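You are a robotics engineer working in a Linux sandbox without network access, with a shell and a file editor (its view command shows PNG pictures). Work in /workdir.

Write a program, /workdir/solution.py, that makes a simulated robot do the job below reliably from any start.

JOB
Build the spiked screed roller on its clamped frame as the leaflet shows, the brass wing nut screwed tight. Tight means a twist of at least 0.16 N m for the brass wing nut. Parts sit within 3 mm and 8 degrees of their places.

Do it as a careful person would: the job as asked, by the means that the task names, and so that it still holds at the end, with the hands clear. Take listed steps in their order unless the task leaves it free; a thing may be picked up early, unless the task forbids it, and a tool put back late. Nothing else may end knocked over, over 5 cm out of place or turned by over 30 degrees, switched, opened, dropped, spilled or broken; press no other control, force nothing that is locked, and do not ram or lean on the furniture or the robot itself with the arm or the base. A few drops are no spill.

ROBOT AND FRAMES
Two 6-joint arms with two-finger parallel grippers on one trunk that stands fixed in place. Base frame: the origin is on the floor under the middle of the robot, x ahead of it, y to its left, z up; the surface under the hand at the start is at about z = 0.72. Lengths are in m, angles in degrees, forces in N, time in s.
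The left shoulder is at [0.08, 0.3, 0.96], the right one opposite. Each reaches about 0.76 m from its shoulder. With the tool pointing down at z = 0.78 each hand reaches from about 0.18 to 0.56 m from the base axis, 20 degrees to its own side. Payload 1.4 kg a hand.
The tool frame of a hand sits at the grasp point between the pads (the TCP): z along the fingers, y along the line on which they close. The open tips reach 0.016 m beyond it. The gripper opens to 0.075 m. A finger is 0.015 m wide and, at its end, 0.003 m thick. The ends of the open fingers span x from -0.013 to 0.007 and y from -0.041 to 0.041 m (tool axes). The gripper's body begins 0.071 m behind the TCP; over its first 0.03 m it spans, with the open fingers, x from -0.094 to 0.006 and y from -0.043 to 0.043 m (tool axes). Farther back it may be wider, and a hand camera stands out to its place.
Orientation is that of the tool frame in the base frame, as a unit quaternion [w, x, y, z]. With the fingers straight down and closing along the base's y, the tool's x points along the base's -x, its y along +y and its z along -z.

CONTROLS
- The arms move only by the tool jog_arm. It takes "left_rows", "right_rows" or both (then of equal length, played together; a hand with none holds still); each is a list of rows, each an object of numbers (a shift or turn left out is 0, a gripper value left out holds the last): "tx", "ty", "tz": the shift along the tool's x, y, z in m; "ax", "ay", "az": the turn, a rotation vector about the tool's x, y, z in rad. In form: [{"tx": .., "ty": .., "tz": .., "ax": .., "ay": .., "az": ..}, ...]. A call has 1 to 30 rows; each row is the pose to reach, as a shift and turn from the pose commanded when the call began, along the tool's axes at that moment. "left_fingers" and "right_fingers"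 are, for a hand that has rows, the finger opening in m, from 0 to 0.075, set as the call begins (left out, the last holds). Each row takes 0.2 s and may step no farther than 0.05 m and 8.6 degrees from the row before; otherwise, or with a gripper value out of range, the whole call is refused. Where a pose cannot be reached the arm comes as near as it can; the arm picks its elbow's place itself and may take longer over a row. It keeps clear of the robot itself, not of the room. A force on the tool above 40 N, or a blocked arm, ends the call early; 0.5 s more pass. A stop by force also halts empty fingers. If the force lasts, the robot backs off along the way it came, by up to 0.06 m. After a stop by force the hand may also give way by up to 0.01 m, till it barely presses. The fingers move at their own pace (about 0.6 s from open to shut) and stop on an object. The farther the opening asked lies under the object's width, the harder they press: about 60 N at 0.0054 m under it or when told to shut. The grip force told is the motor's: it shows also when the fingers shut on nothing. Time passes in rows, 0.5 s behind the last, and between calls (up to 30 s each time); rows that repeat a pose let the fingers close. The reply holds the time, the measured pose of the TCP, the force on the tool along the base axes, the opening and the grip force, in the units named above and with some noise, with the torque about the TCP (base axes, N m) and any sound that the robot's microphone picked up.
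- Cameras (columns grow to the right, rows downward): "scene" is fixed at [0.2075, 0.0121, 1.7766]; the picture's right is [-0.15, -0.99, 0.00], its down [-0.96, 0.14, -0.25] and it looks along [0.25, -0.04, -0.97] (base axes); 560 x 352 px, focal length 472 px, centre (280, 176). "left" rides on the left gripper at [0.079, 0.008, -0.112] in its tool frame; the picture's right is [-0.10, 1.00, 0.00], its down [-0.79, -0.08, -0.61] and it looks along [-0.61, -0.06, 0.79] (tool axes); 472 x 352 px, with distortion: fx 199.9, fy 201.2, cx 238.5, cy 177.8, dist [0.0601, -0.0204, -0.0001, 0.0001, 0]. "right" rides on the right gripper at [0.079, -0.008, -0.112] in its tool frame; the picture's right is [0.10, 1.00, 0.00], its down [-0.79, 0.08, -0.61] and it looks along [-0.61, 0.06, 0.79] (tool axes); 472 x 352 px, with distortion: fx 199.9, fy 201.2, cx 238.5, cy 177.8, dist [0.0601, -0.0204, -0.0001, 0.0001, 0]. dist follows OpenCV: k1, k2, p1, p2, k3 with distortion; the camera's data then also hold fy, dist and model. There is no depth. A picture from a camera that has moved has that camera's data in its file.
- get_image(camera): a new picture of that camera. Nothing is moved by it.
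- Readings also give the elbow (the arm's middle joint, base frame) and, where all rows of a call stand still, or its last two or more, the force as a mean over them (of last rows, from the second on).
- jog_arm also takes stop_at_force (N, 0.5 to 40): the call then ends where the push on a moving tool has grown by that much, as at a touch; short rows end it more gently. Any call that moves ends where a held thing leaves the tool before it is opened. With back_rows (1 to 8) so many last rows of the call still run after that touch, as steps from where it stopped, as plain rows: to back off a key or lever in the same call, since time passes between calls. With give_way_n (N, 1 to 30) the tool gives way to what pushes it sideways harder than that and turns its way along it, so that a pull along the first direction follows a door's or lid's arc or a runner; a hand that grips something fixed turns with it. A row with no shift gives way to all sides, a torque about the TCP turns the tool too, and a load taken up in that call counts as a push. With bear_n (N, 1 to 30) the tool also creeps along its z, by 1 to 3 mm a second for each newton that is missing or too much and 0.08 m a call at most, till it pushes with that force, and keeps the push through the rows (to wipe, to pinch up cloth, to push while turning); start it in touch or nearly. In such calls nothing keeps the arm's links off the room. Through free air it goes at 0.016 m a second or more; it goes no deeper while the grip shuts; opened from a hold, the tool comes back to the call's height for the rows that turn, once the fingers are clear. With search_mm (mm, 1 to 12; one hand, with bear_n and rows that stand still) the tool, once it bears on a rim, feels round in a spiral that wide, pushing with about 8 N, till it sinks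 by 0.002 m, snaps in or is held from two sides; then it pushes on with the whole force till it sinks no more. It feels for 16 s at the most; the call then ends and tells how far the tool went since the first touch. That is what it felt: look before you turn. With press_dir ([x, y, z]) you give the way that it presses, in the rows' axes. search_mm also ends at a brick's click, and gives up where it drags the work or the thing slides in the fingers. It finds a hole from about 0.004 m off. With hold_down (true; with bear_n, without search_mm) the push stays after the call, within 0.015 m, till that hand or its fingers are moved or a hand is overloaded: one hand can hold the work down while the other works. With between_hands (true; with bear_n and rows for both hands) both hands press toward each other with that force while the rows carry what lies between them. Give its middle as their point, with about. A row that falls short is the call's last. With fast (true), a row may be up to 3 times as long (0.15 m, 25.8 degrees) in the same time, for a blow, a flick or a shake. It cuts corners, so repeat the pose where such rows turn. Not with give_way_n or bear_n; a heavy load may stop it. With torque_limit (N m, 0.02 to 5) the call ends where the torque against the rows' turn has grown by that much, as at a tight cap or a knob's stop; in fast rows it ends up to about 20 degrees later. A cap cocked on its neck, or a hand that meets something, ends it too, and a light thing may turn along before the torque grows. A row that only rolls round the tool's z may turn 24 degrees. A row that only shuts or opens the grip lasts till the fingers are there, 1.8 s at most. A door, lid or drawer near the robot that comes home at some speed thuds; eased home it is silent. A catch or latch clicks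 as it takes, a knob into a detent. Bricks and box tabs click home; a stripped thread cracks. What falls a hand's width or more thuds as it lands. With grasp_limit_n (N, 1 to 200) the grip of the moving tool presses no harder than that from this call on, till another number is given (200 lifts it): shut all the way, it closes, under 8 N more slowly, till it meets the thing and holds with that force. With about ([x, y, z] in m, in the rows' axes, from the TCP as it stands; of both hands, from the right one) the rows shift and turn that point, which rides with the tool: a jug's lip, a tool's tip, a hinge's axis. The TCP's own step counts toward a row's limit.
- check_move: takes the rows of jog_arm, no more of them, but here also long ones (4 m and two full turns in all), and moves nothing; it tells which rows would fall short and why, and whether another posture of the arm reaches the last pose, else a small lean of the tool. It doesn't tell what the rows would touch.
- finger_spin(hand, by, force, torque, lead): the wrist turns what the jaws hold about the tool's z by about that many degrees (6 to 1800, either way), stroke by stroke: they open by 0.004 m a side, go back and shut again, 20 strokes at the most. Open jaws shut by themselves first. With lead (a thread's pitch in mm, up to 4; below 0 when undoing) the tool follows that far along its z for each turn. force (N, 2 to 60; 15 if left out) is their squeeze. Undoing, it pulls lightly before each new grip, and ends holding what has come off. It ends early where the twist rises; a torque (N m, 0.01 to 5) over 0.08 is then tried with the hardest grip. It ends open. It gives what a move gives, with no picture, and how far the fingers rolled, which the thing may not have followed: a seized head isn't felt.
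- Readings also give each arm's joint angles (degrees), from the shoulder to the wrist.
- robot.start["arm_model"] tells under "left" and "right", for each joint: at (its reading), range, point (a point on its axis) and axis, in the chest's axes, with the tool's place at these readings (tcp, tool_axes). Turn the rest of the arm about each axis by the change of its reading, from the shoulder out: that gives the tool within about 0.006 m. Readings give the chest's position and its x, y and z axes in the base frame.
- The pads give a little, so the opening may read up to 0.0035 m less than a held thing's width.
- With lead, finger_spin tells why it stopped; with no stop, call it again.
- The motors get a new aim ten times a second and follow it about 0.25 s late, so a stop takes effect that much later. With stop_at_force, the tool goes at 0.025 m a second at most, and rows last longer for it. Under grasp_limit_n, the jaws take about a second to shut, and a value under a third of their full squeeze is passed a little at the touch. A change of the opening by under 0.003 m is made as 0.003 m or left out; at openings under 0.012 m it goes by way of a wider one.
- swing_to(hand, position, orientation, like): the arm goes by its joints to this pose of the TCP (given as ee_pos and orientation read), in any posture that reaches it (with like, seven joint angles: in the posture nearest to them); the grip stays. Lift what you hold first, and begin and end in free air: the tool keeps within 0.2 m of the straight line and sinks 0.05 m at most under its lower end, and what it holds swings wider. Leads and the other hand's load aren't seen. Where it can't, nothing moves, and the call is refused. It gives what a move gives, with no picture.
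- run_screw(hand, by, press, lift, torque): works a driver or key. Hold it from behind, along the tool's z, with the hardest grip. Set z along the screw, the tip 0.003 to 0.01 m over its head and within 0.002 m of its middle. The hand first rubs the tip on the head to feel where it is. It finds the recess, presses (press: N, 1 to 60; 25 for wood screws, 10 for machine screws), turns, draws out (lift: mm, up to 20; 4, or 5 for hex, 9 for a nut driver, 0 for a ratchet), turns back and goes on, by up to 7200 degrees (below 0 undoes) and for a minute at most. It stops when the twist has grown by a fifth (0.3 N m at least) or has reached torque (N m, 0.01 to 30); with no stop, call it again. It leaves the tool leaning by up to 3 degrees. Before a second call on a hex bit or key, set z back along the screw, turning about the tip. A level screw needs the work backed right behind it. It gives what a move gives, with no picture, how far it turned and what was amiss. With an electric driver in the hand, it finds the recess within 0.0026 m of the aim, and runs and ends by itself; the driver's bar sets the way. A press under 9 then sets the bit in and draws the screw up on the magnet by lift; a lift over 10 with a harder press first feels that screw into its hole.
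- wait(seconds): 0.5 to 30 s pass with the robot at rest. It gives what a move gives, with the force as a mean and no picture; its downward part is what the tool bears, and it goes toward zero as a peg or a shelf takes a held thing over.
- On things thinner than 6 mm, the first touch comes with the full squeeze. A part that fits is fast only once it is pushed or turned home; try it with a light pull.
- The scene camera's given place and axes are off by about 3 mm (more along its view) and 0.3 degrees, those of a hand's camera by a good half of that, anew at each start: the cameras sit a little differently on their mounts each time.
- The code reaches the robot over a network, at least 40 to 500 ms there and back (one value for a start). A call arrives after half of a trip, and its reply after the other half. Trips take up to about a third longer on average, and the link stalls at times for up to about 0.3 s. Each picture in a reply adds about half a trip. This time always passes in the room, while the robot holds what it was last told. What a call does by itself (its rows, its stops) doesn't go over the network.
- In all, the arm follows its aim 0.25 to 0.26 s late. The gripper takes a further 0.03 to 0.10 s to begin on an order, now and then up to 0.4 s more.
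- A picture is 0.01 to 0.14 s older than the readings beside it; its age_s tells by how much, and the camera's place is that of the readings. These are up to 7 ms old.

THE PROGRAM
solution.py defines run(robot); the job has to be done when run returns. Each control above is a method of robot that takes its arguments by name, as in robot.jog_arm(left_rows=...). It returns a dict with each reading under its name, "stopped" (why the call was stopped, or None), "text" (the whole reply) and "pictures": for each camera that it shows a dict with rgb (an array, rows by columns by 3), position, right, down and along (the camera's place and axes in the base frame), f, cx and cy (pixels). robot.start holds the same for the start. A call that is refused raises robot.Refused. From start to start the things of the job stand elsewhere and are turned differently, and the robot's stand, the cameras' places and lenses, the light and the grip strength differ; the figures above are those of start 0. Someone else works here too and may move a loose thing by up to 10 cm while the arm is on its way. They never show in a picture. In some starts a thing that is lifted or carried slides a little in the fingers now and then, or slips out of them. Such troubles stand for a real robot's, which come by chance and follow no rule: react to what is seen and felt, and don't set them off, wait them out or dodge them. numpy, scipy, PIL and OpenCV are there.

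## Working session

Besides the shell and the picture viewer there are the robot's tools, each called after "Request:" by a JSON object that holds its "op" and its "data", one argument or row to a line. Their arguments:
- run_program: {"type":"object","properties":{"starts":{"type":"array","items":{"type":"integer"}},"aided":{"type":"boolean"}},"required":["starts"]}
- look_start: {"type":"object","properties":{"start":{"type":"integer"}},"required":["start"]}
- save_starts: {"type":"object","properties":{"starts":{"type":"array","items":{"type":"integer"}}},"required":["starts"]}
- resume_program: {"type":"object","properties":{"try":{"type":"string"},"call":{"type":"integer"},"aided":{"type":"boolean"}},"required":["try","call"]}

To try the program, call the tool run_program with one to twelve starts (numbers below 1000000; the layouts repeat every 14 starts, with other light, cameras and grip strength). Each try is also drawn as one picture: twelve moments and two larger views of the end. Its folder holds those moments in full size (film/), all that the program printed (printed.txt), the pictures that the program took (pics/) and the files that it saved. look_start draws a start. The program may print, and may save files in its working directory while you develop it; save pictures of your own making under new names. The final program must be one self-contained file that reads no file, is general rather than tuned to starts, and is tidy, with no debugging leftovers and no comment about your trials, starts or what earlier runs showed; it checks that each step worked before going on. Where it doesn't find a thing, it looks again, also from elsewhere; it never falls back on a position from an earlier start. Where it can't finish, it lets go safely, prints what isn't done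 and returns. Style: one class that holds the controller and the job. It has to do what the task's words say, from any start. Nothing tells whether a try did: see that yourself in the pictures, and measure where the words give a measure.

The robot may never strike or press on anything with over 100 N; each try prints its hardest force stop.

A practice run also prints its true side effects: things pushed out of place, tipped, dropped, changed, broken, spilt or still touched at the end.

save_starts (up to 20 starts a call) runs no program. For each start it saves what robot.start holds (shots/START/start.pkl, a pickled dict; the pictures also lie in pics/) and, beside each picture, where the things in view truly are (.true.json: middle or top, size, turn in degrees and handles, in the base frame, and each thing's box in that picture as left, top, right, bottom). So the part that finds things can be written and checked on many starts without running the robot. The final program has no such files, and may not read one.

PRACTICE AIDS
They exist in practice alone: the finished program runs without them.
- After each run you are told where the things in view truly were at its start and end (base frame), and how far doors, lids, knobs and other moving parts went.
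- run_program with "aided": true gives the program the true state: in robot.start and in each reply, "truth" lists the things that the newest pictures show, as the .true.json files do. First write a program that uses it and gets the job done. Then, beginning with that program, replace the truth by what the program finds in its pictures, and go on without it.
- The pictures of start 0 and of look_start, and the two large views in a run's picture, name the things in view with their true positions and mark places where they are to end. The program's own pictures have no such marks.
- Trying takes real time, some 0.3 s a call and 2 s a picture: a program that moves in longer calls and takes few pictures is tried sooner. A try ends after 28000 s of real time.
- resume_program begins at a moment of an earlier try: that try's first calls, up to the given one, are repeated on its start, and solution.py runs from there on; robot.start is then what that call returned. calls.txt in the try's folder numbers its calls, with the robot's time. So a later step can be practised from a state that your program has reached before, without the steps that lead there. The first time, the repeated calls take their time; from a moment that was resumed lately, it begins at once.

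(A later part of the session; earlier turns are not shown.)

```bash
cd /workdir; cat src/b_spots.py src/b_ways.py
```

```text
# ---------------------------------------------------------------- finding things on the table

CELL = 0.002
GRID = np.dstack(np.meshgrid(np.arange(0.04, 0.86, CELL), np.arange(-0.7, 0.7, CELL), [0.0], indexing="ij")).astype(np.float32)


def from_above(view, z):
    """The picture laid onto the level z as a map, and how finely it shows each cell (0: not at all)."""
    local = ((GRID + z * Z - view.p) @ view.R).astype(np.float32)
    pixels = through_lens(view, local)
    distance = length(local)
    fineness = view.focal[0] / distance * np.sqrt(max(view.p[2] - z, 0) / distance) / 500
    return sample(view.rgb, pixels), sample(view.clear, pixels) * (local[..., 2] > 0.4 * distance) * np.minimum(fineness, 1.5)


def above_usual(image, rgb):
    """How far a colour measure exceeds its usual value, which is that of the bare table."""
    return (image - np.median(image[rgb[..., 1] > 0][::17])).clip(0) * (rgb[..., 1] > 0)


def band(inner, outer):
    """A filter that takes the mean over a circular band, and the direction of each of its cells."""
    offsets = np.dstack(np.meshgrid(*[np.arange(-int(outer / CELL) - 1, int(outer / CELL) + 2) * CELL] * 2, indexing="ij"))
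    kernel = np.clip(np.minimum(length(offsets) - inner, outer - length(offsets)) / CELL + 0.5, 0, 1)
    return (kernel / kernel.sum()).astype(np.float32), bearing(offsets).astype(np.float32)


def standing_out(image, size):
    """What rises above its surroundings and is smaller than `size`."""
    return cv2.morphologyEx(image, cv2.MORPH_TOPHAT, np.ones((int(size / CELL) | 1,) * 2, np.uint8))


def roundness(rgb, radius):
    """How well the edges around each cell follow a circle."""
    kernel, angles = band(radius - CELL / 2, radius + CELL / 2)
    field = edge_field(rgb, 0.6, 0)
    return cv2.filter2D(field[..., 1], -1, kernel * np.sin(2 * angles)) - cv2.filter2D(field[..., 0], -1, kernel * np.cos(2 * angles))


def ring_cue(rgb):
    return cv2.filter2D(standing_out(cv2.blur(above_usual(blueness(rgb), rgb), (3, 3)), 0.08).clip(0, 0.8), -1, band(0.008, 0.024)[0])


def nut_cue(rgb):
    """Brass, or its glare, in a small patch with bare table around it."""
    level = np.log(rgb.astype(np.float32) + 10)
    brass = above_usual(np.minimum(level[..., 0], level[..., 1] + 0.05) - level[..., 2], rgb).clip(0, 0.8)
    bright, dark = (above_usual(sign * level[..., 1], rgb) for sign in (1, -1))
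    patch = np.maximum(standing_out(brass, 0.024), 0.5 * standing_out(bright, 0.024))
    around = 0.8 * brass + 0.25 * (bright + dark).clip(0, 0.4)
    return cv2.filter2D(patch, -1, band(-1, 0.017)[0]) - cv2.filter2D(around, -1, band(0.025, 0.031)[0])


def handle_cue(rgb):
    level = np.log(rgb.astype(np.float32) + 10)
    return (level[..., 0] - level[..., 1] - 0.15).clip(0, 0.5)


# For each kind: the height above the table at which it shows best, and how it shows.
CUES = {
    "ring": (0.010, ring_cue),
    "disc": (0.012, lambda rgb: roundness(rgb, 0.02) + 0.5 * roundness(rgb, 0.0045)),
    "collar": (0.010, lambda rgb: roundness(rgb, 0.009) + 0.5 * roundness(rgb, 0.0045)),
    "core": (BLOCK_HEIGHT + HEIGHT["core"], lambda rgb: roundness(rgb, 0.0105) + roundness(rgb, 0.0045)),
    "nut": (0.008, nut_cue),
    "frame": (0.114, handle_cue),
}


def evidence(views, kind):
    """A map of how strongly the views agree that a thing of this kind is at each cell."""
    height, cue = CUES[kind]
    total, weights = np.zeros(GRID.shape[:2], np.float32), 0.3
    for view in views:
        rgb, weight = from_above(view, TABLE + height)
        if weight.any():
            weight = cv2.erode(weight, np.ones((9, 9), np.uint8)) ** 2
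            total, weights = total + weight * cue(rgb), weights + weight
    return total / weights


def peaks(field, most, least):
    """The table positions of a map's highest summits."""
    summits = (field >= cv2.dilate(field, np.ones((15, 15), np.uint8))) & (field > least)
    return GRID[summits][np.argsort(-field[summits])[:most]] + TABLE * Z


def nearest_views(views, p, most):
    """The views that show the place p most finely."""
    def fineness(view):
        around = project(view, p + circle(0.015, 0.008, 6))
        in_front = (p - view.p) @ view.R[:, 2] > 0.4 * length(p - view.p)
        return in_front * sample(view.clear, around[None]).mean() ** 2 * view.focal[0] / length(p - view.p)
    ranked = sorted(((fineness(view), i) for i, view in enumerate(views)), reverse=True)
    return [views[i] for value, i in ranked[:most] if value > 150]


def fit_turning(views, shape, p, rests, spread, tries=2):
    """Fits a shape whose turn about the vertical is unknown, starting from the most promising of these axes."""
    starts = []
    for rest in rests:
        R = rest.R
        matchers = [m for m, _ in (matcher(view, shape, p + rest.offset, R, 0.9, 2 * spread) for view in views) if m]
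        ps = p + rest.offset + spread * box(np.linspace(-1.5, 1.5, 7), np.linspace(-1.5, 1.5, 7), (0,))
        scores = sum((match(ps, np.broadcast_to(R, (len(ps), 3, 3))) for match in matchers), np.zeros(len(ps)))
        starts.append((scores.max(), ps[scores.argmax()], R))
    starts.sort(key=lambda start: -start[0])
    ways = freedom([0.5 * spread * X, 0.5 * spread * Y], [5 * DEG * Z])
    return max((fit(views, shape, p, R, ways, (0.9, 0.5)) for _, p, R in starts[:tries]), key=lambda found: found.score)


def resting(kind, tilt, yaws, floor=0.0):
    """The axes of a part that rests with this tilt, and the way from its middle on the table to its origin."""
    rests = []
    for R in spin(2, np.array(yaws) * DEG) @ spin(0, tilt * DEG):
        points = np.vstack(SHAPES[kind][0].pieces) @ R.T
        rests.append(Record(R=R, offset=at_height(-R[:, 2] * HEIGHT[kind] / 2, floor - points[:, 2].min())))
    return rests


# For each kind, the ways in which it may rest on the table.
RESTS = {"ring": resting("ring", 0, range(0, 60, 5)), "disc": resting("disc", 0, [0]), "collar": resting("collar", 0, [0]),
         "core": resting("core", 0, range(0, 60, 10), BLOCK_HEIGHT),
         "nut": sum((resting("nut", tilt, range(0, 360 if tilt else 180, 15)) for tilt in (0, 90, 120)), [])}


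LEAST_SCORE = {"ring": 0.2, "disc": 0.35, "collar": 0.38, "core": 0.36, "nut": 0.26}
HELD_SCORE = {"ring": 0.33, "disc": 0.5, "collar": 0.5, "core": 0.42, "nut": 0.4}
SEATED_SCORE = {"disc": 0.25, "collar": 0.3, "core": 0.25, "nut": 0.3}
LEAST_LIKENESS = {"ring": 0.05, "disc": 0.14, "collar": 0.08, "core": 0.09, "nut": 0.025}


def find(views, kind, most, allowed=1.0):
    """The places in the views that look most like things of this kind, the likeliest first."""
    found = []
    field = evidence(views, kind) * allowed
    for p in peaks(field, most, 0.05):
        found.append(fit_turning(nearest_views(views, p, 4), SHAPES[kind], p, RESTS[kind], 0.002))
        found[-1].kind = kind
        found[-1].likeness = found[-1].score * field[tuple(np.round((p - GRID[0, 0])[:2] / CELL).astype(int))]
    return sorted(found, key=lambda thing: -thing.likeness)


def find_frame(views):
    """The frame, found by its red handle."""
    field = evidence(views, "frame")
    offsets = np.dstack(np.meshgrid(*[np.arange(-40, 41) * CELL] * 2, [0], indexing="ij"))
    starts = []
    for R in spin(2, np.arange(0, 180, 5) * DEG):
        along, across, _ = np.moveaxis(abs(offsets @ R), -1, 0)
        bar, around = (along < 0.056) & (across < 0.012), (along < 0.072) & (across < 0.03)
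        response = cv2.filter2D(field, -1, (2 * bar / bar.sum() - around / around.sum()).astype(np.float32))
        starts.append((response.max(), peaks(response, 1, -1)[0], R))
    _, handle, R = max(starts, key=lambda start: start[0])
    found = []
    for R in (R, R @ spin(2, np.pi)):
        p = handle - 0.155 * R[:, 0]
        near = nearest_views(views, p + 0.1 * Z, 12)
        for spread, blurs in ((0.005, (3, 1.5)), (0.0015, (1.0, 0.5))):
            frame = fit(near, SHAPES["frame"], p, R, freedom([spread * X, spread * Y], [6 * spread * Z]), blurs)
            p, R = frame.p, frame.R
        found.append(frame)
    return max(found, key=lambda frame: frame.score)


def find_leaflet(views, frame):
    """The middle of the lower edge of the leaflet that leans behind the frame."""
    near = nearest_views(views, frame.p + 0.25 * frame.R[:, 0], 12)
    ways = freedom([0.008 * frame.R[:, 0]], [6 * DEG * Z])
    edge = max((fit(near, solid([box((0,), (-0.12, 0.06), (0,))]), frame.p + ahead * frame.R[:, 0], frame.R, ways, (2, 1))
                for ahead in (0.23, 0.25, 0.27)), key=lambda found: found.score)
    sides = solid(*([box((0,), (y,), (0, 0.12)) @ spin(1, LEAFLET_LEAN).T] for y in (-0.215, 0.215)))
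    ways = freedom([0.012 * edge.R[:, 1]])
    return max((fit(near, sides, edge.p + aside * edge.R[:, 1], edge.R, ways, (2,)) for aside in np.arange(-0.18, 0.2, 0.03)),
               key=lambda found: found.score)


# ---------------------------------------------------------------- calibration

def adjust(errors, marks, sightings, softness):
    """Bundle adjustment: the errors and landmarks that best explain the sightings (view, landmark, pixel)."""
    spreads = {camera: ERROR_SPREAD if camera in HANDS else np.r_[np.zeros(24), [0.3 * DEG] * 3, 0.003, 0.003, 0.005]
               for camera in errors}
    means = {camera: ERROR_MEAN * (camera in HANDS) for camera in errors}
    sets = {}
    for camera in errors:
        own = [s for s in sightings if s[0].camera == camera]
        if own:
            views, indices, pixels = zip(*own)
            q = np.array([view.q for view in views])
            sets[camera] = Record(lens=views[0], q=q, indices=list(indices), pixels=np.array(pixels),
                                  p=np.array([view.read[0] for view in views]), R=np.array([view.read[1] for view in views]),
                                  load=joint_load(camera, q) if camera in HANDS else None)

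    def unpack(x):
        found = {camera: means[camera] + spreads[camera] * e for camera, e in zip(errors, x[:90].reshape(3, 30))}
        return found, marks + np.c_[x[90:].reshape(-1, 2) * 0.02, np.zeros(len(marks))]

    def residuals(x):
        found, points = unpack(x)
        out = [x]
        for camera, s in sets.items():
            p, R = corrected_camera(camera, found[camera], s.q, s.p, s.R, s.load)
            miss = (through_lens(s.lens, apply(back(R), points[s.indices] - p)) - s.pixels) / softness
            size = (miss ** 2).sum(-1, keepdims=True) / 4 + 1e-9
            out.append((miss * np.sqrt(np.log1p(size) / size)).ravel())
        return np.concatenate(out)

    start = [(errors[camera] - means[camera]) / np.maximum(spreads[camera], 1e-9) for camera in errors]
    return unpack(least_squares(residuals, np.r_[np.ravel(start), np.zeros(2 * len(marks))], ftol=1e-4, max_nfev=15).x)


def sighting(view, shape, p, R, spread):
    """Where a known thing's origin shows in one view, or None if it does not show well."""
    ray = (p - view.p) / length(p - view.p)
    across = np.cross(ray, view.R[:, 1])
    across *= spread / length(across)
    found = fit([view], shape, p, R, freedom([across, np.cross(ray, across)]))
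    return project(view, found.p) if found.seen > 0.85 and found.score > 0.1 else None


# ---------------------------------------------------------------- keeping clear

def hand_balls(hand, opening):
    """Balls (x, y, z, radius) in tool axes that stand for the fingers, palm, wrist and camera."""
    balls = [(*point, 0) for side in (-1, 1) for point in finger(opening, side)]
    balls += [(x, y, -0.07, 0.009) for x in np.linspace(-0.087, -0.003, 6) for y in np.linspace(-0.036, 0.036, 5)]
    balls += [(-0.08, 0, -0.088, 0.019)] + [(-0.044, 0, z, 0.031) for z in (-0.1, -0.12, -0.14, -0.16, -0.18)]
    balls += [(x, 0, -0.121, 0.009) for x in (0, 0.02, 0.04, 0.06)] + [(0.084, 0.008 * SIDE[hand], -0.119, 0.016)]
    return np.array(balls)


def arm_balls(hand, q):
    """The centres of balls that stand for the forearm and the wrist's motors."""
    _, _, points, axes = forward(hand, q)
    elbow, wrist, bend = (points[:, j, None] for j in (2, 3, 4))
    return np.hstack([wrist + np.linspace(0, 0.7, 7)[:, None] * (elbow - wrist), (wrist + bend) / 2,
                      bend - np.array([[0], [0.03], [0.055]]) * axes[:, 4, None]])


def box_distance(points, low, high):
    outside = np.maximum(low - points, points - high)
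    return length(outside.clip(0)) + outside.max(-1).clip(None, 0)


RADIUS = {"ring": 0.029, "disc": 0.02, "collar": 0.009, "core": 0.012, "nut": 0.02}


def upright(thing):
    return thing.R[2, 2] > 0.9


def middle_of(thing):
    return thing.p + thing.R[:, 2] * HEIGHT[thing.kind] / 2


def posts_of(thing):
    """Upright cylinders (x, y, radius, bottom, top) that enclose a loose part."""
    radius, height = RADIUS[thing.kind], HEIGHT[thing.kind]
    if upright(thing):
        return [(*thing.p[:2], radius, TABLE, thing.p[2] + height)]
    return [(*(thing.p + s * thing.R[:, 2])[:2], radius, TABLE, TABLE + 2 * min(radius, thing.p[2] - TABLE))
            for s in np.linspace(0.3 * min(height, 0.02), height - 0.3 * min(height, 0.02), 2 + int(height / 0.02))]


def posts_of_frame(frame):
    """Upright cylinders that enclose the plate, the clamp, the riser and the handle."""
    along = [(0.005, 0.045, 0, 0.006), (0.055, 0.045, 0, 0.006), (0.035, 0.026, 0, 0.028), (0.068, 0.005, 0, 0.112),
             (0.078, 0.006, 0.1, 0.118), (0.09, 0.006, 0.108, 0.119)]
    along += [(x, 0.013, 0.101, 0.127) for x in np.linspace(0.105, 0.203, 9)]
    return [(*(frame.p + x * frame.R[:, 0])[:2], radius, TABLE + bottom, TABLE + top) for x, radius, bottom, top in along]


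def post_distance(points, posts):
    across = np.hypot(points[..., :1] - posts[:, 0], points[..., 1:2] - posts[:, 1]) - posts[:, 2]
    up = np.maximum(posts[:, 3] - points[..., 2:], points[..., 2:] - posts[:, 4])
    return (np.hypot(across.clip(0), up.clip(0)) + np.maximum(across, up).clip(None, 0)).min(-1)


def strain(room):
    """What it costs to use poses with this much room; infinite where they cannot be used."""
    cost = (((0.025 - room.things) / 0.012).clip(0) ** 2 + ((15 * DEG - room.joints) / (8 * DEG)).clip(0) ** 2
            + ((0.025 - room.body) / 0.012).clip(0) ** 2)
    return np.where((room.things > 0.002) & (room.joints > 3 * DEG) & (room.body > -0.035), cost, np.inf)


# ---------------------------------------------------------------- ways to grip

FINGER_CORNERS = np.array([[-0.012, 0, 0.016], [0.005, 0, 0.016]])
WIDTH = {"ring": 0.0565, "disc": 0.038, "collar": 0.0166, "core": 0.019, "nut": 0.002}
WING_SPAN, WING_LEVEL, HUB_WIDTH, HUB_HEIGHT, CORE_GRIP = 0.0384, 0.0168, 0.0147, 0.0105, 0.08
KEYED = ("core", "ring", "nut")
TILTS = np.array([50, 45, 40, 35, 30, 20, 10, 0, -10, -20, -25]) * DEG
STEEPEST = 50 * DEG


def gripping(point, R, floor):
    """Where tools with these axes stand when their fingertips are around the point and just clear of the floor."""
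    pad = np.clip(-0.0035 + tool_tilt(R) / (25 * DEG) * 0.006, -0.0095, 0.0025)[..., None] * X + 0.016 * Z
    p = point - apply(R, pad)
    p[..., 2] = max(floor + 0.002, point[2] - 0.0065) - (R[..., 2, :] @ FINGER_CORNERS.T).min(-1)
    return p


def leaned(R, share=1.0):
    """The tool's axes with the far edge of what it holds raised."""
    return R @ spin(1, -share * 10 * DEG)


def stroke(axle, level, tilt, start, end):
    """The poses of a tool that circles a nut with its foot at this level, from one yaw to another."""
    R = tool(np.linspace(start, end, int(abs(end - start) / (6.5 * DEG)) + 2), tilt)
    return list(zip(gripping(axle, R, level + 0.0015), R))


def turned_over(thing):
    return Record(kind=thing.kind, p=thing.p + thing.R[:, 2] * HEIGHT[thing.kind], R=thing.R @ spin(0, np.pi))


def grip_styles(thing):
    """The ways to grip a thing, each with the tool's yaws for it and what it is good for.

    "fit": it can go straight onto the axle; "raise": it can be stood up; "shift": it can only be moved.
    A short grip stays behind the middle of a part that is hard to get at. A deep one has the fingertips on the table.
    """
    kind, around = thing.kind, np.arange(0, 360, 10) * DEG

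    def style(use, yaws, point, width, span=0.0, part=thing, short=0.0, deep=False, cost=0.0, tilts=(-90, 90)):
        low, high = (-90, -15) if use == "raise" else tilts
        return Record(use=use, yaws=np.ravel(yaws), tilts=TILTS[(TILTS > low * DEG) & (TILTS < high * DEG)], point=point,
                      width=width, span=span or width, part=part, short=short, deep=deep, cost=cost)

    if upright(thing):
        own = bearing(thing.R[:, 0])
        if kind == "core":
            return [style("fit", own + (np.arange(30, 390, 60) + askew) * DEG, thing.p + CORE_GRIP * Z, WIDTH[kind], cost=abs(askew) / 4)
                    for askew in (0, -12, 12)]
        if kind == "nut":
            return [*(style("fit", yaw, thing.p + 0.015 * (Z - heading(yaw)), WIDTH[kind], 0.012, tilts=(24, 46))
                      for yaw in (own, own + np.pi)),
                    style("shift", [own, own + np.pi], thing.p, HUB_WIDTH),
                    style("shift", [own - np.pi / 2, own + np.pi / 2], thing.p + 0.5 * WING_LEVEL * Z, WING_SPAN)]
        return [style("fit", around, thing.p, WIDTH[kind]),
                style("shift", [around, around + 5 * DEG], thing.p, WIDTH[kind], short=0.6 * HEIGHT[kind])]
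    if kind == "nut":
        own = bearing(thing.R[:, 2])
        tips = thing.p + WING_LEVEL * thing.R[:, 2]
        return [style("raise", own, tips, WING_SPAN, deep=True), style("shift", [own, own + np.pi], tips, WING_SPAN, deep=True, cost=2),
                style("shift", own + np.array([[-90], [90]]) * DEG + np.array([-8, 0, 8]) * DEG, thing.p + HUB_HEIGHT / 2 * thing.R[:, 2],
                      HUB_HEIGHT, 0.03)]
    styles = []
    for part in (thing, turned_over(thing)):
        point = part.p + part.R[:, 2] * (CORE_GRIP if kind == "core" else HEIGHT[kind] / 2)
        styles += [style(use, bearing(part.R[:, 2]), point, WIDTH[kind], part=part)
                   for use in ("fit" if kind == "core" else "raise", "shift")]
    return styles


def in_hand(thing, p, R):
    """A thing's pose in the axes of a tool at (p, R)."""
    return Record(kind=thing.kind, p=R.T @ (thing.p - p), R=R.T @ thing.R)


def in_room(held, p, R):
    return Record(kind=held.kind, p=p + R @ held.p, R=R @ held.R)


def landed(thing):
    """How a part that is let go just above the table comes to rest."""
    axis = thing.R[:, 2]
    if axis[2] > 0.8:
        return Record(kind=thing.kind, p=at_height(thing.p, TABLE), R=spin(2, bearing(thing.R[:, 0])))
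    rest = resting(thing.kind, 90, [bearing(axis) / DEG + 90])[0]
    return Record(kind=thing.kind, p=at_height(middle_of(thing), TABLE) + rest.offset, R=rest.R)


def effort(start, end):
    """A measure of how long the move from one pose to another is."""
    cosine = ((start[1] * end[1]).sum((-1, -2)) - 1) / 2
    return 2 * length(end[0] - start[0]) + 0.3 * np.arccos(np.clip(cosine, -1, 1))
```

```bash
cd /workdir; cat src/c_control.py src/d_plan.py
```

```text
ORDER = ("disc", "core") + ("ring",) * 8 + ("disc", "collar", "nut")
PARKED = {hand: (np.array([0.19, 0.53 * SIDE[hand], 1.05]), tool(60 * DEG * SIDE[hand], 20 * DEG)) for hand in HANDS}
WIDEST, LEEWAY, PEG_CLEAR = 0.075, 0.014, 0.035
FULL_GRIP, LIGHT_GRIP = 200, 30
NUT_SEAT, NUT_CLEAR, PITCH, TWIST = TIP - 0.0095, 0.056, 0.00125, 0.45
FIRST_STROKE, WING_PLAY, WING_REACH = 110 * DEG, 22 * DEG, 50 * DEG
PUSH = {"ring": 2.5, "disc": 2.5, "collar": 2.5, "core": 2.0, "nut": 2.5}
STAR = ((0, 0), (1, 0), (-1, 0), (0.7, 0.7), (-0.7, -0.7), (0.7, -0.7), (-0.7, 0.7), (0, 1), (0, -1), (0, 0))
# Tries at the axle: how far ahead and aside of its measured place, and how many degrees a ring is turned.
RETRIES = ((0, 0, 0), (0, 0, 0), (0.003, 0, 6), (-0.003, 0, -6), (0, 0.0025, 0), (0, -0.0025, 0), (0.006, 0, 12), (-0.006, 0, -12))


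class RollerBuilder:
    """Drives both arms in calibrated coordinates and does the job with them.

    A step that did not work raises RuntimeError.
    """

    def __init__(self, robot):
        self.robot = robot
        self.reading = robot.start
        self.errors = {"left": ERROR_MEAN.copy(), "right": ERROR_MEAN.copy(), "scene": np.zeros(30)}
        self.command = {hand: self.read_pose(hand) for hand in HANDS}
        self.aim = {hand: self.pose(hand) for hand in HANDS}
        self.lead = {hand: np.zeros(3) for hand in HANDS}
        self.hand = None
        self.held = self.gripped = None
        self.frame = self.leaflet = self.block = None
        self.loose, self.bare_spots, self.built = [], [], []
        self.cleared = 0.3
        self.key_yaw = 0.0
        self.searches = self.misses = 0
        self.chance = np.random.default_rng(0)

    # ------------------------------------------------------------ moving

    def read_pose(self, hand):
        R = Rotation.from_quat(np.roll(self.reading[hand + "_orientation"], -1)).as_matrix()
        return np.array(self.reading[hand + "_ee_pos"], float), R

    def as_true(self, hand, p, R):
        return corrected(hand, self.errors[hand], inverse(hand, p, R)[0], p, R)

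    def as_read(self, hand, p, R):
        p_read, R_read = p, R
        for _ in range(3):
            p_true, R_true = self.as_true(hand, p_read, R_read)
            p_read, R_read = p_read + p - p_true, R @ back(R_true) @ R_read
        return p_read, R_read

    def pose(self, hand):
        """Where the tool truly is."""
        return self.as_true(hand, *self.read_pose(hand))

    def opening(self, hand):
        return self.reading[hand + "_gripper_width"]

    def commands(self, hand, poses, step):
        """The commanded poses, a row apart, that lead through these true poses."""
        legs, last = [], self.command[hand]
        for p, R in poses:
            legs.append(between(last, self.as_read(hand, p + self.lead[hand], R), step))
            last = legs[-1][0][-1], legs[-1][1][-1]
        return np.concatenate([leg[0] for leg in legs]), np.concatenate([leg[1] for leg in legs])

    def rows(self, hand, p, R):
        p0, R0 = self.command[hand]
        return {hand + "_rows": [dict(zip(("tx", "ty", "tz", "ax", "ay", "az"), row))
                                 for row in np.c_[(p - p0) @ R0, turn_vector(R0.T @ R)].tolist()]}

    def follow(self, hand, poses, step=0.03, **options):
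        """Takes the tool through these poses. False if it was stopped on the way."""
        p, R = self.commands(hand, poses, step)
        for first in range(0, len(p), 30):
            ps, Rs = p[first:first + 30], R[first:first + 30]
            self.reading = self.robot.jog_arm(**self.rows(hand, ps, Rs), **options)
            if self.reading["stopped"]:
                self.command[hand], self.aim[hand] = self.read_pose(hand), self.pose(hand)
                return False
            self.command[hand] = ps[-1], Rs[-1]
        self.aim[hand] = poses[-1]
        return True

    def glide(self, hand, poses, step=0.03):
        """A move through free air."""
        if not self.follow(hand, poses, step):
            raise RuntimeError("a move was stopped: " + self.reading["stopped"])

    def shift(self, hand, by, step=0.01):
        p, R = self.aim[hand]
        self.glide(hand, [(p + by, R)], step)

    def settle(self, hand, within=0.001, tries=4):
        """Leads the soft arm by as much as it lags until it is where it was sent. Gives what is still missing."""
        for _ in range(tries):
            missing = self.aim[hand][0] - self.pose(hand)[0]
            if length(missing * [1, 1, 0.5]) < within:
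                break
            self.lead[hand] = (self.lead[hand] + 0.8 * missing.clip(-0.008, 0.008)).clip(-0.016, 0.016)
            self.glide(hand, [self.aim[hand]])
        return self.aim[hand][0] - self.pose(hand)[0]

    def grip(self, hand, opening, force=FULL_GRIP):
        still = [np.array([value] * 2) for value in self.command[hand]]
        self.reading = self.robot.jog_arm(**self.rows(hand, *still), grasp_limit_n=force,
                                          **{hand + "_fingers": float(min(opening, WIDEST))})
        if self.reading["stopped"]:
            self.command[hand] = self.read_pose(hand)
        return self.opening(hand)

    def swing(self, hand, p, R):
        """Goes by the joints, high above the table. False if the pose cannot be had."""
        read = self.as_read(hand, p, R)
        q, margin = inverse(hand, *read)
        if margin < 3 * DEG:
            return False
        q, sign = q / DEG, -SIDE[hand]
        try:
            self.reading = self.robot.swing_to(
                hand=hand, position=read[0].tolist(), orientation=np.roll(Rotation.from_matrix(read[1]).as_quat(), 1).tolist(),
                like=np.array([sign * q[0], q[1], 0, q[2], q[3], sign * q[4] + 90, sign * q[5]]).tolist())
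        except self.robot.Refused:
            return False
        stopped = self.reading["stopped"]
        self.command[hand], self.aim[hand] = (self.read_pose(hand), self.pose(hand)) if stopped else (read, (p, R))
        return not stopped

    def rise(self, hand):
        """Lifts a hand from where it begins to above everything on the table, and parks it."""
        p, R = self.aim[hand]
        self.glide(hand, [(p + 0.05 * Z, R), (at_height(p - 0.04 * heading(tool_yaw(R)), 1.03), tool(tool_yaw(R), 25 * DEG))])
        self.swing(hand, *PARKED[hand])

    def travel(self, goal, then=()):
        """Takes the working hand to the goal on a clear way. False if it cannot get there or to the poses after it."""
        for way in itertools.islice(self.ways(self.hand, goal), 4):
            p, R = self.commands(self.hand, way + list(then), 0.03)
            some = np.unique(np.linspace(0, len(p) - 1, 30).round().astype(int))
            if "every row is in reach" in self.robot.check_move(**self.rows(self.hand, p[some], R[some]))["text"]:
                self.glide(self.hand, way)
                return True
        return False

    def use(self, hand):
        """Makes this the working hand, or with None neither; the other one is parked."""
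        if self.hand not in (None, hand) and not self.travel(PARKED[self.hand]):
            raise RuntimeError("there is no clear way to park the %s hand" % self.hand)
        self.hand = hand

    # ------------------------------------------------------------ looking

    def look(self, camera):
        picture = self.robot.get_image(camera=camera)["pictures"][camera]
        view = make_view(camera, picture, self.opening(camera) if camera in HANDS else None)
        view.q = inverse(camera, *self.read_pose(camera))[0] if camera in HANDS else np.zeros(6)
        self.place_camera(view)
        view.clear = clear_pixels(view)
        return view

    def place_camera(self, view):
        view.p, view.R = corrected_camera(view.camera, self.errors[view.camera], view.q, *view.read)

    def survey(self, centre, poses):
        """Pictures of the work from above by both hands, taken in postures that differ in every joint."""
        views = []
        for hand in HANDS:
            toward = bearing(centre - SHOULDER[hand])
            for swing, out, z, tilt, aside, roll in poses:
                p = at_height(SHOULDER[hand] + out * heading(toward + swing * DEG), z)
                yaw = bearing(centre + 0.25 * heading(toward) - p) + aside * DEG
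                if self.swing(hand, p, tool(yaw, tilt * DEG) @ spin(2, roll * DEG)):
                    self.reading = self.robot.wait(seconds=0.5)
                    views.append(self.look(hand))
            self.swing(hand, *PARKED[hand])
        return views

    def recalibrate(self, views, marks, sightings, softness):
        self.errors, marks = adjust(self.errors, marks, sightings, softness)
        for view in views:
            self.place_camera(view)
        return marks

    def calibrate(self, views, marks):
        """Finds the arms' errors from where the rings show in the views; `marks` are the rings' rough places."""
        middle = CUES["ring"][0] * Z
        blobs = [(view, project(view, peaks(evidence([view], "ring"), 12, 0.08) + middle)) for view in views]
        marks = marks + middle
        for gate in (30, 14, 6):
            sightings = []
            for view, pixels in blobs:
                gaps = length(project(view, marks)[:, None] - pixels)
                sightings += [(view, i, pixels[gaps[i].argmin()]) for i in range(len(marks))
                              if len(pixels) and gaps[i].min() < gate and gaps[:, gaps[i].argmin()].argmin() == i]
            marks = self.recalibrate(views, marks, sightings, gate / 10)
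        rings = [fit_turning(nearest_views(views, p, 4), SHAPES["ring"], p, RESTS["ring"], 0.002) for p in marks - middle]
        sightings = [(view, i, sighting(view, SHAPES["ring"], ring.p, ring.R, 0.002)) for i, ring in enumerate(rings)
                     for view in nearest_views(views, ring.p, 24)]
        sightings = [s for s in sightings if s[2] is not None]
        if len(sightings) < 50:
            raise RuntimeError("the rings do not show well enough to calibrate the arms")
        self.recalibrate(views, np.array([ring.p for ring in rings]), sightings, 0.3)
        for hand in HANDS:
            self.aim[hand] = self.as_true(hand, *self.command[hand])

    def open_ground(self, without=None):
        """A map of where a part may lie: before the leaflet, off the frame's plate and clear of the known parts."""
        x, y, _ = np.moveaxis((GRID - self.frame.p) @ self.frame.R, -1, 0)
        free = (x > -0.25) & (abs(y) < 0.48) & ((GRID - self.leaflet.p) @ self.leaflet.R[:, 0] < 0)
        free &= (abs(x - 0.03) > 0.05) | (abs(y) > 0.04)
        for thing in self.loose:
            if thing is not without:
                free &= apart(GRID, middle_of(thing)) > RADIUS[thing.kind] + 0.004
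        return free

    def take_stock(self, views):
        """Finds the parts that are still to be fitted."""
        self.loose = []
        for kind in ("ring", "core", "disc", "nut", "collar"):
            wanted = ORDER[len(self.built):].count(kind)
            found = find(views, kind, wanted + 3, self.open_ground())[:wanted] if wanted else []
            for thing in found:
                if thing.likeness > LEAST_LIKENESS[kind]:
                    self.loose.append(thing)
                    self.cleared = max(self.cleared, abs((thing.p - self.frame.p) @ self.frame.R[:, 1]) + 0.05)
                    if kind == "core" and upright(thing):
                        self.block = thing.p

    def get_bearings(self):
        """Calibrates the arms and finds the frame and the parts."""
        for hand in HANDS:
            self.rise(hand)
        views = [self.look("scene")]
        marks = np.array([ring.p for ring in find(views, "ring", 14)[:8]])
        if len(marks) < 4:
            raise RuntimeError("the rings are not in sight")
        views += self.survey(marks.mean(0), SURVEY)
        self.calibrate(views, marks)
        self.frame = find_frame(views)
        if self.frame.score < 0.2:
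            raise RuntimeError("the frame is not in sight")
        self.leaflet = find_leaflet(views, self.frame)
        self.take_stock(views)
        places = np.array([at_height(thing.p, TABLE) for thing in self.loose])
        self.bare_spots = np.array([(a + b) / 2 for a, b in itertools.combinations_with_replacement(places, 2)])

    def search(self):
        """Looks for the loose parts anew, from other places each time."""
        self.use(None)
        self.searches += 1
        self.take_stock([self.look("scene")] + self.survey(self.frame.p, SURVEY[self.searches % 2::2]))

    # ------------------------------------------------------------ planning

    def seat(self):
        """The height at which the next part's foot comes to rest."""
        return TABLE + AXLE_SHOULDER + sum(HEIGHT[kind] for kind in self.built if kind not in ("core", "nut"))

    def posts(self, without=None, axle=True):
        posts = posts_of_frame(self.frame) + [post for thing in self.loose if thing is not without for post in posts_of(thing)]
        if self.block is not None:
            posts += [(*self.block[:2], 0.04, TABLE, TABLE + BLOCK_HEIGHT)]
            if not (without and without.kind == "core" and upright(without)):
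                posts += [(*self.block[:2], 0.005, TABLE, TABLE + 0.04)]
        if axle:
            x, y, _ = self.frame.p
            posts += [(x, y, 0.005, TABLE, TIP), (x, y, 0.029 if "ring" in self.built else 0.02, TABLE, self.seat())]
            if "core" in self.built:
                posts += [(x, y, 0.012, TABLE, CORE_TOP)]
            if "nut" in self.built:
                posts += [(x, y, 0.02, TABLE, TIP + HEIGHT["nut"])]
        return np.array(posts)

    def room(self, hand, p, R, opening, posts, held=None):
        """For each pose, how far the arm keeps from things, from its joints' limits and from the robot's body."""
        balls = hand_balls(hand, opening)
        if held:
            levels = np.linspace(0, HEIGHT[held.kind], 2 + int(HEIGHT[held.kind] / 0.02))
            rim = np.vstack([circle(RADIUS[held.kind], z, 8) for z in levels]) @ held.R.T + held.p
            balls = np.vstack([balls, np.c_[rim, np.zeros(len(rim))]])
        arm = arm_balls(hand, inverse(hand, p, R)[0])
        points = np.hstack([balls[:, :3] @ back(R) + p[:, None], arm]).astype(np.float32)
        radii = np.r_[balls[:, 3], np.full(arm.shape[1], 0.034)]
        board = (points - self.leaflet.p) @ self.leaflet.R @ spin(1, LEAFLET_LEAN)
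        beside = (points - self.frame.p) @ self.frame.R
        gaps = np.minimum.reduce([post_distance(points, posts.astype(np.float32)),
                                  box_distance(board, np.array([-0.007, -0.22, -0.1]), np.array([1, 0.22, 0.32])),
                                  np.maximum(self.cleared - abs(beside[..., 1]), beside[..., 2] - 0.021),
                                  np.where(radii > 0, beside[..., 2], 1)]) - radii
        body = box_distance(points, np.array([-1, -0.42, 0.8]), np.array([0.145, 0.42, 0.96])) - radii
        return Record(things=gaps.min(1), joints=inverse(hand, *self.as_read(hand, p, R))[1], body=body.min(1))

    def burden(self, hand, ps, R, opening, posts, held=None):
        """For tools with the axes R, the strain in the worst of several places that each has to pass."""
        cost = np.zeros(len(R))
        for p in ps:
            cost[inverse(hand, p, R)[1] < -6 * DEG] = np.inf
        for p in ps:
            able = np.isfinite(cost)
            if able.any():
                cost[able] = np.maximum(cost[able], strain(self.room(hand, p[able], R[able], opening, posts, held)))
        return cost

    def ways(self, hand, goal):
        """Clear ways from where the hand is to the goal, as lists of poses, the shortest first."""
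        start, posts = self.aim[hand], self.posts()

        def room(p, R):
            return self.room(hand, p, R, self.opening(hand), posts, self.held)

        def stations(pose):
            p, R = pose
            yaw, reach = bearing(p - SHOULDER[hand]), apart(p, SHOULDER[hand])
            return [pose] + [(at_height(SHOULDER[hand] + out * heading(yaw), z), axes)
                             for z in (0.87, 0.99, 1.07) if z > p[2] - 0.03
                             for out in (reach, reach - 0.07, 0.34) for axes in (R, tool(yaw, 35 * DEG))]

        ends = np.array([start[0], goal[0]])
        at_ends = room(ends, np.array([start[1], goal[1]])).things
        firsts, lasts, known = stations(start), stations(goal), {}

        def clear(a, b):
            if (id(a), id(b)) not in known:
                p, R = between(a, b, 0.02)
                wanted = (at_ends - 0.004 + 0.15 * length(p[:, None] - ends)).min(1).clip(None, 0.022)
                left = room(p, R)
                known[id(a), id(b)] = ((left.things > wanted) & (left.joints > DEG) & (left.body > -0.04)).all()
            return known[id(a), id(b)]

        options = [[start, a, b, goal] for a in firsts for b in lasts]
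        for way in sorted(options, key=lambda way: sum(map(effort, way, way[1:]))):
            if clear(start, way[1]) and clear(way[2], goal) and clear(way[1], way[2]):
                yield [pose for before, pose in zip(way, way[1:]) if pose is not before]

    def plan_fitting(self, hand, held):
        """The tool's axes for lowering the held part along the axle, and how low its foot can be brought.

        None if there are none. The nut needs room for its first clockwise stroke as well.
        """
        R = spin(2, self.key_yaw + np.arange(0, 360, 60 if held.kind == "ring" else 10) * DEG) @ held.R.T
        lowest = max(self.seat(), TIP - (held.p[2] + 0.052) / max(-held.R[2, 2], 0.1))
        over, low = (at_height(self.frame.p, z) - R @ held.p for z in (TIP + 0.03, lowest))
        opening, posts = WIDTH[held.kind] + LEEWAY, self.posts(axle=False)
        cost = np.maximum(self.burden(hand, [low, over, low - 0.045 * heading(tool_yaw(R))], R, opening, posts),
                          self.burden(hand, [at_height(self.frame.p, TIP) - leaned(R) @ held.p], leaned(R), opening, posts))
        cost += (lowest - self.seat()) / 0.03 + (wrap(tool_yaw(R) - bearing(self.frame.p - SHOULDER[hand])) / (30 * DEG)) ** 2
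        if held.kind == "nut":
            cost = np.mean([np.roll(cost, k) for k in range(round(FIRST_STROKE / (10 * DEG)) + 1)], 0)
        best = (cost + effort(self.aim[hand], (over, R))).argmin()
        return Record(R=R[best], lowest=lowest, cost=cost[best]) if np.isfinite(cost[best]) else None

    def plan_turning(self):
        """The hands and tilts for turning the nut, each with the yaws between which it can swing, the widest first."""
        options = []
        for hand, tilt in itertools.product(HANDS, np.array([50, 45, 55, 60]) * DEG):
            middle, swings = bearing(self.frame.p - SHOULDER[hand]), np.arange(0, 85, 5) * DEG
            R = tool(middle + np.r_[swings, -swings], tilt)
            room = self.room(hand, gripping(self.frame.p, R, NUT_SEAT), R, NUT_CLEAR, self.posts(axle=False))
            free = ((room.joints > 6 * DEG) & (room.things > 0.008) & (room.body > 0)).reshape(2, -1)
            up, down = swings[np.maximum(free.cumprod(1).sum(1) - 1, 0)]
            options.append(Record(hand=hand, tilt=tilt, middle=middle, first=middle + up, last=middle - down))
        return sorted(options, key=lambda option: -round(min(option.first - option.last, 140 * DEG) + 0.1 * (option.hand == self.hand), 3))

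    def plan_grasps(self, thing, uses=("fit", "raise", "shift")):
        """The ways to take the thing, the best first."""
        grasps, posts = [], self.posts(thing)
        lift = PEG_CLEAR if thing.kind == "core" and upright(thing) else 0.003
        for style, hand in itertools.product(grip_styles(thing), HANDS):
            if style.use not in uses or style.short and any(grasp.cost < 8 for grasp in grasps):
                continue
            yaws, tilts = (a.ravel() for a in np.meshgrid(style.yaws, style.tilts))
            R, opening = tool(yaws, tilts), min(style.span + LEEWAY - 0.6 * style.short, WIDEST)
            ahead = heading(yaws) * np.copysign(1, tilts)[:, None]
            p = gripping(style.point, R, TABLE) - style.short * ahead
            cost = self.burden(hand, [p, p + lift * Z], R, opening, posts) + effort(self.aim[hand], (p, R))
            able = np.flatnonzero(np.isfinite(cost))
            if not len(able):
                continue
            backs = np.array([0.0, 0.03, 0.06, -0.03])
            readies = [p[able] + max(lift, 0.025) * Z - back * ahead[able] for back in backs]
            views = [ready + 0.055 * Z - np.copysign(0.03, back) * ahead[able] for ready, back in zip(readies, backs)]
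            ways = np.array([self.burden(hand, [view, ready, (view + ready) / 2, (ready + p[able]) / 2], R[able], opening, posts)
                             + 10 * abs(back) for ready, view, back in zip(readies, views, backs)])
            fittings = {}
            for n, (i, way) in enumerate(zip(able, ways.argmin(0))):
                held, use = in_hand(style.part, p[i], R[i]), style.use
                total = cost[i] + 0.5 * ways[way, n] + (tilts[i] > 47 * DEG) + style.cost
                if use == "fit":
                    key = tilts[i], thing.kind == "ring" and round(yaws[i] / DEG) % 60
                    if key not in fittings:
                        fittings[key] = self.plan_fitting(hand, held)
                    use = "fit" if fittings[key] else "shift"
                    total += fittings[key].cost if fittings[key] else 0
                if np.isfinite(total) and use in uses:
                    grasps.append(Record(thing=thing, hand=hand, use=use, held=held, width=style.width, opening=opening,
                                         leeway=0.008 if use == "shift" else 0.004, deep=style.deep,
                                         force=LIGHT_GRIP if style.short else FULL_GRIP, cost=total + 12 * (use == "shift"),
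                                         R=R[i], p=p[i], lift=lift, ready=readies[way][n], view=views[way][n]))
        return sorted(grasps, key=lambda grasp: grasp.cost)

    def plan_set_down(self, hand, held, stand_up):
        """Poses at which to let go of the held part so that it can be taken better, the best first."""
        tilt = tool_tilt(self.aim[hand][1])
        tilt = min(tilt + 90 * DEG, STEEPEST) if stand_up else tilt
        posts = self.posts()
        spots = self.bare_spots[post_distance(self.bare_spots + 0.003 * Z, posts) > RADIUS[held.kind] + 0.025]
        spots, yaws = spots[self.chance.integers(len(spots), size=600)], self.chance.uniform(-np.pi, np.pi, 600)
        R = tool(yaws, tilt)
        lowest = (R[0, 2] @ np.vstack([np.vstack(SHAPES[held.kind][0].pieces) @ held.R.T + held.p, FINGER_CORNERS]).T).min()
        p = spots - R @ middle_of(held)
        p[:, 2] = TABLE + 0.0015 - lowest
        cost = self.burden(hand, [p, p + 0.06 * Z], R, self.opening(hand) + LEEWAY, posts)
        options = []
        for i in np.flatnonzero(cost < np.percentile(cost[np.isfinite(cost)], 60) + 0.5)[:24] if np.isfinite(cost).any() else ():
            lands = landed(in_room(held, p[i], R[i]))
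            onward = self.plan_grasps(lands, ("fit", "raise"))
            options.append(Record(p=p[i], R=R[i], lands=lands, cost=cost[i] + (onward[0].cost if onward else 100)))
        return sorted(options, key=lambda option: option.cost)
```

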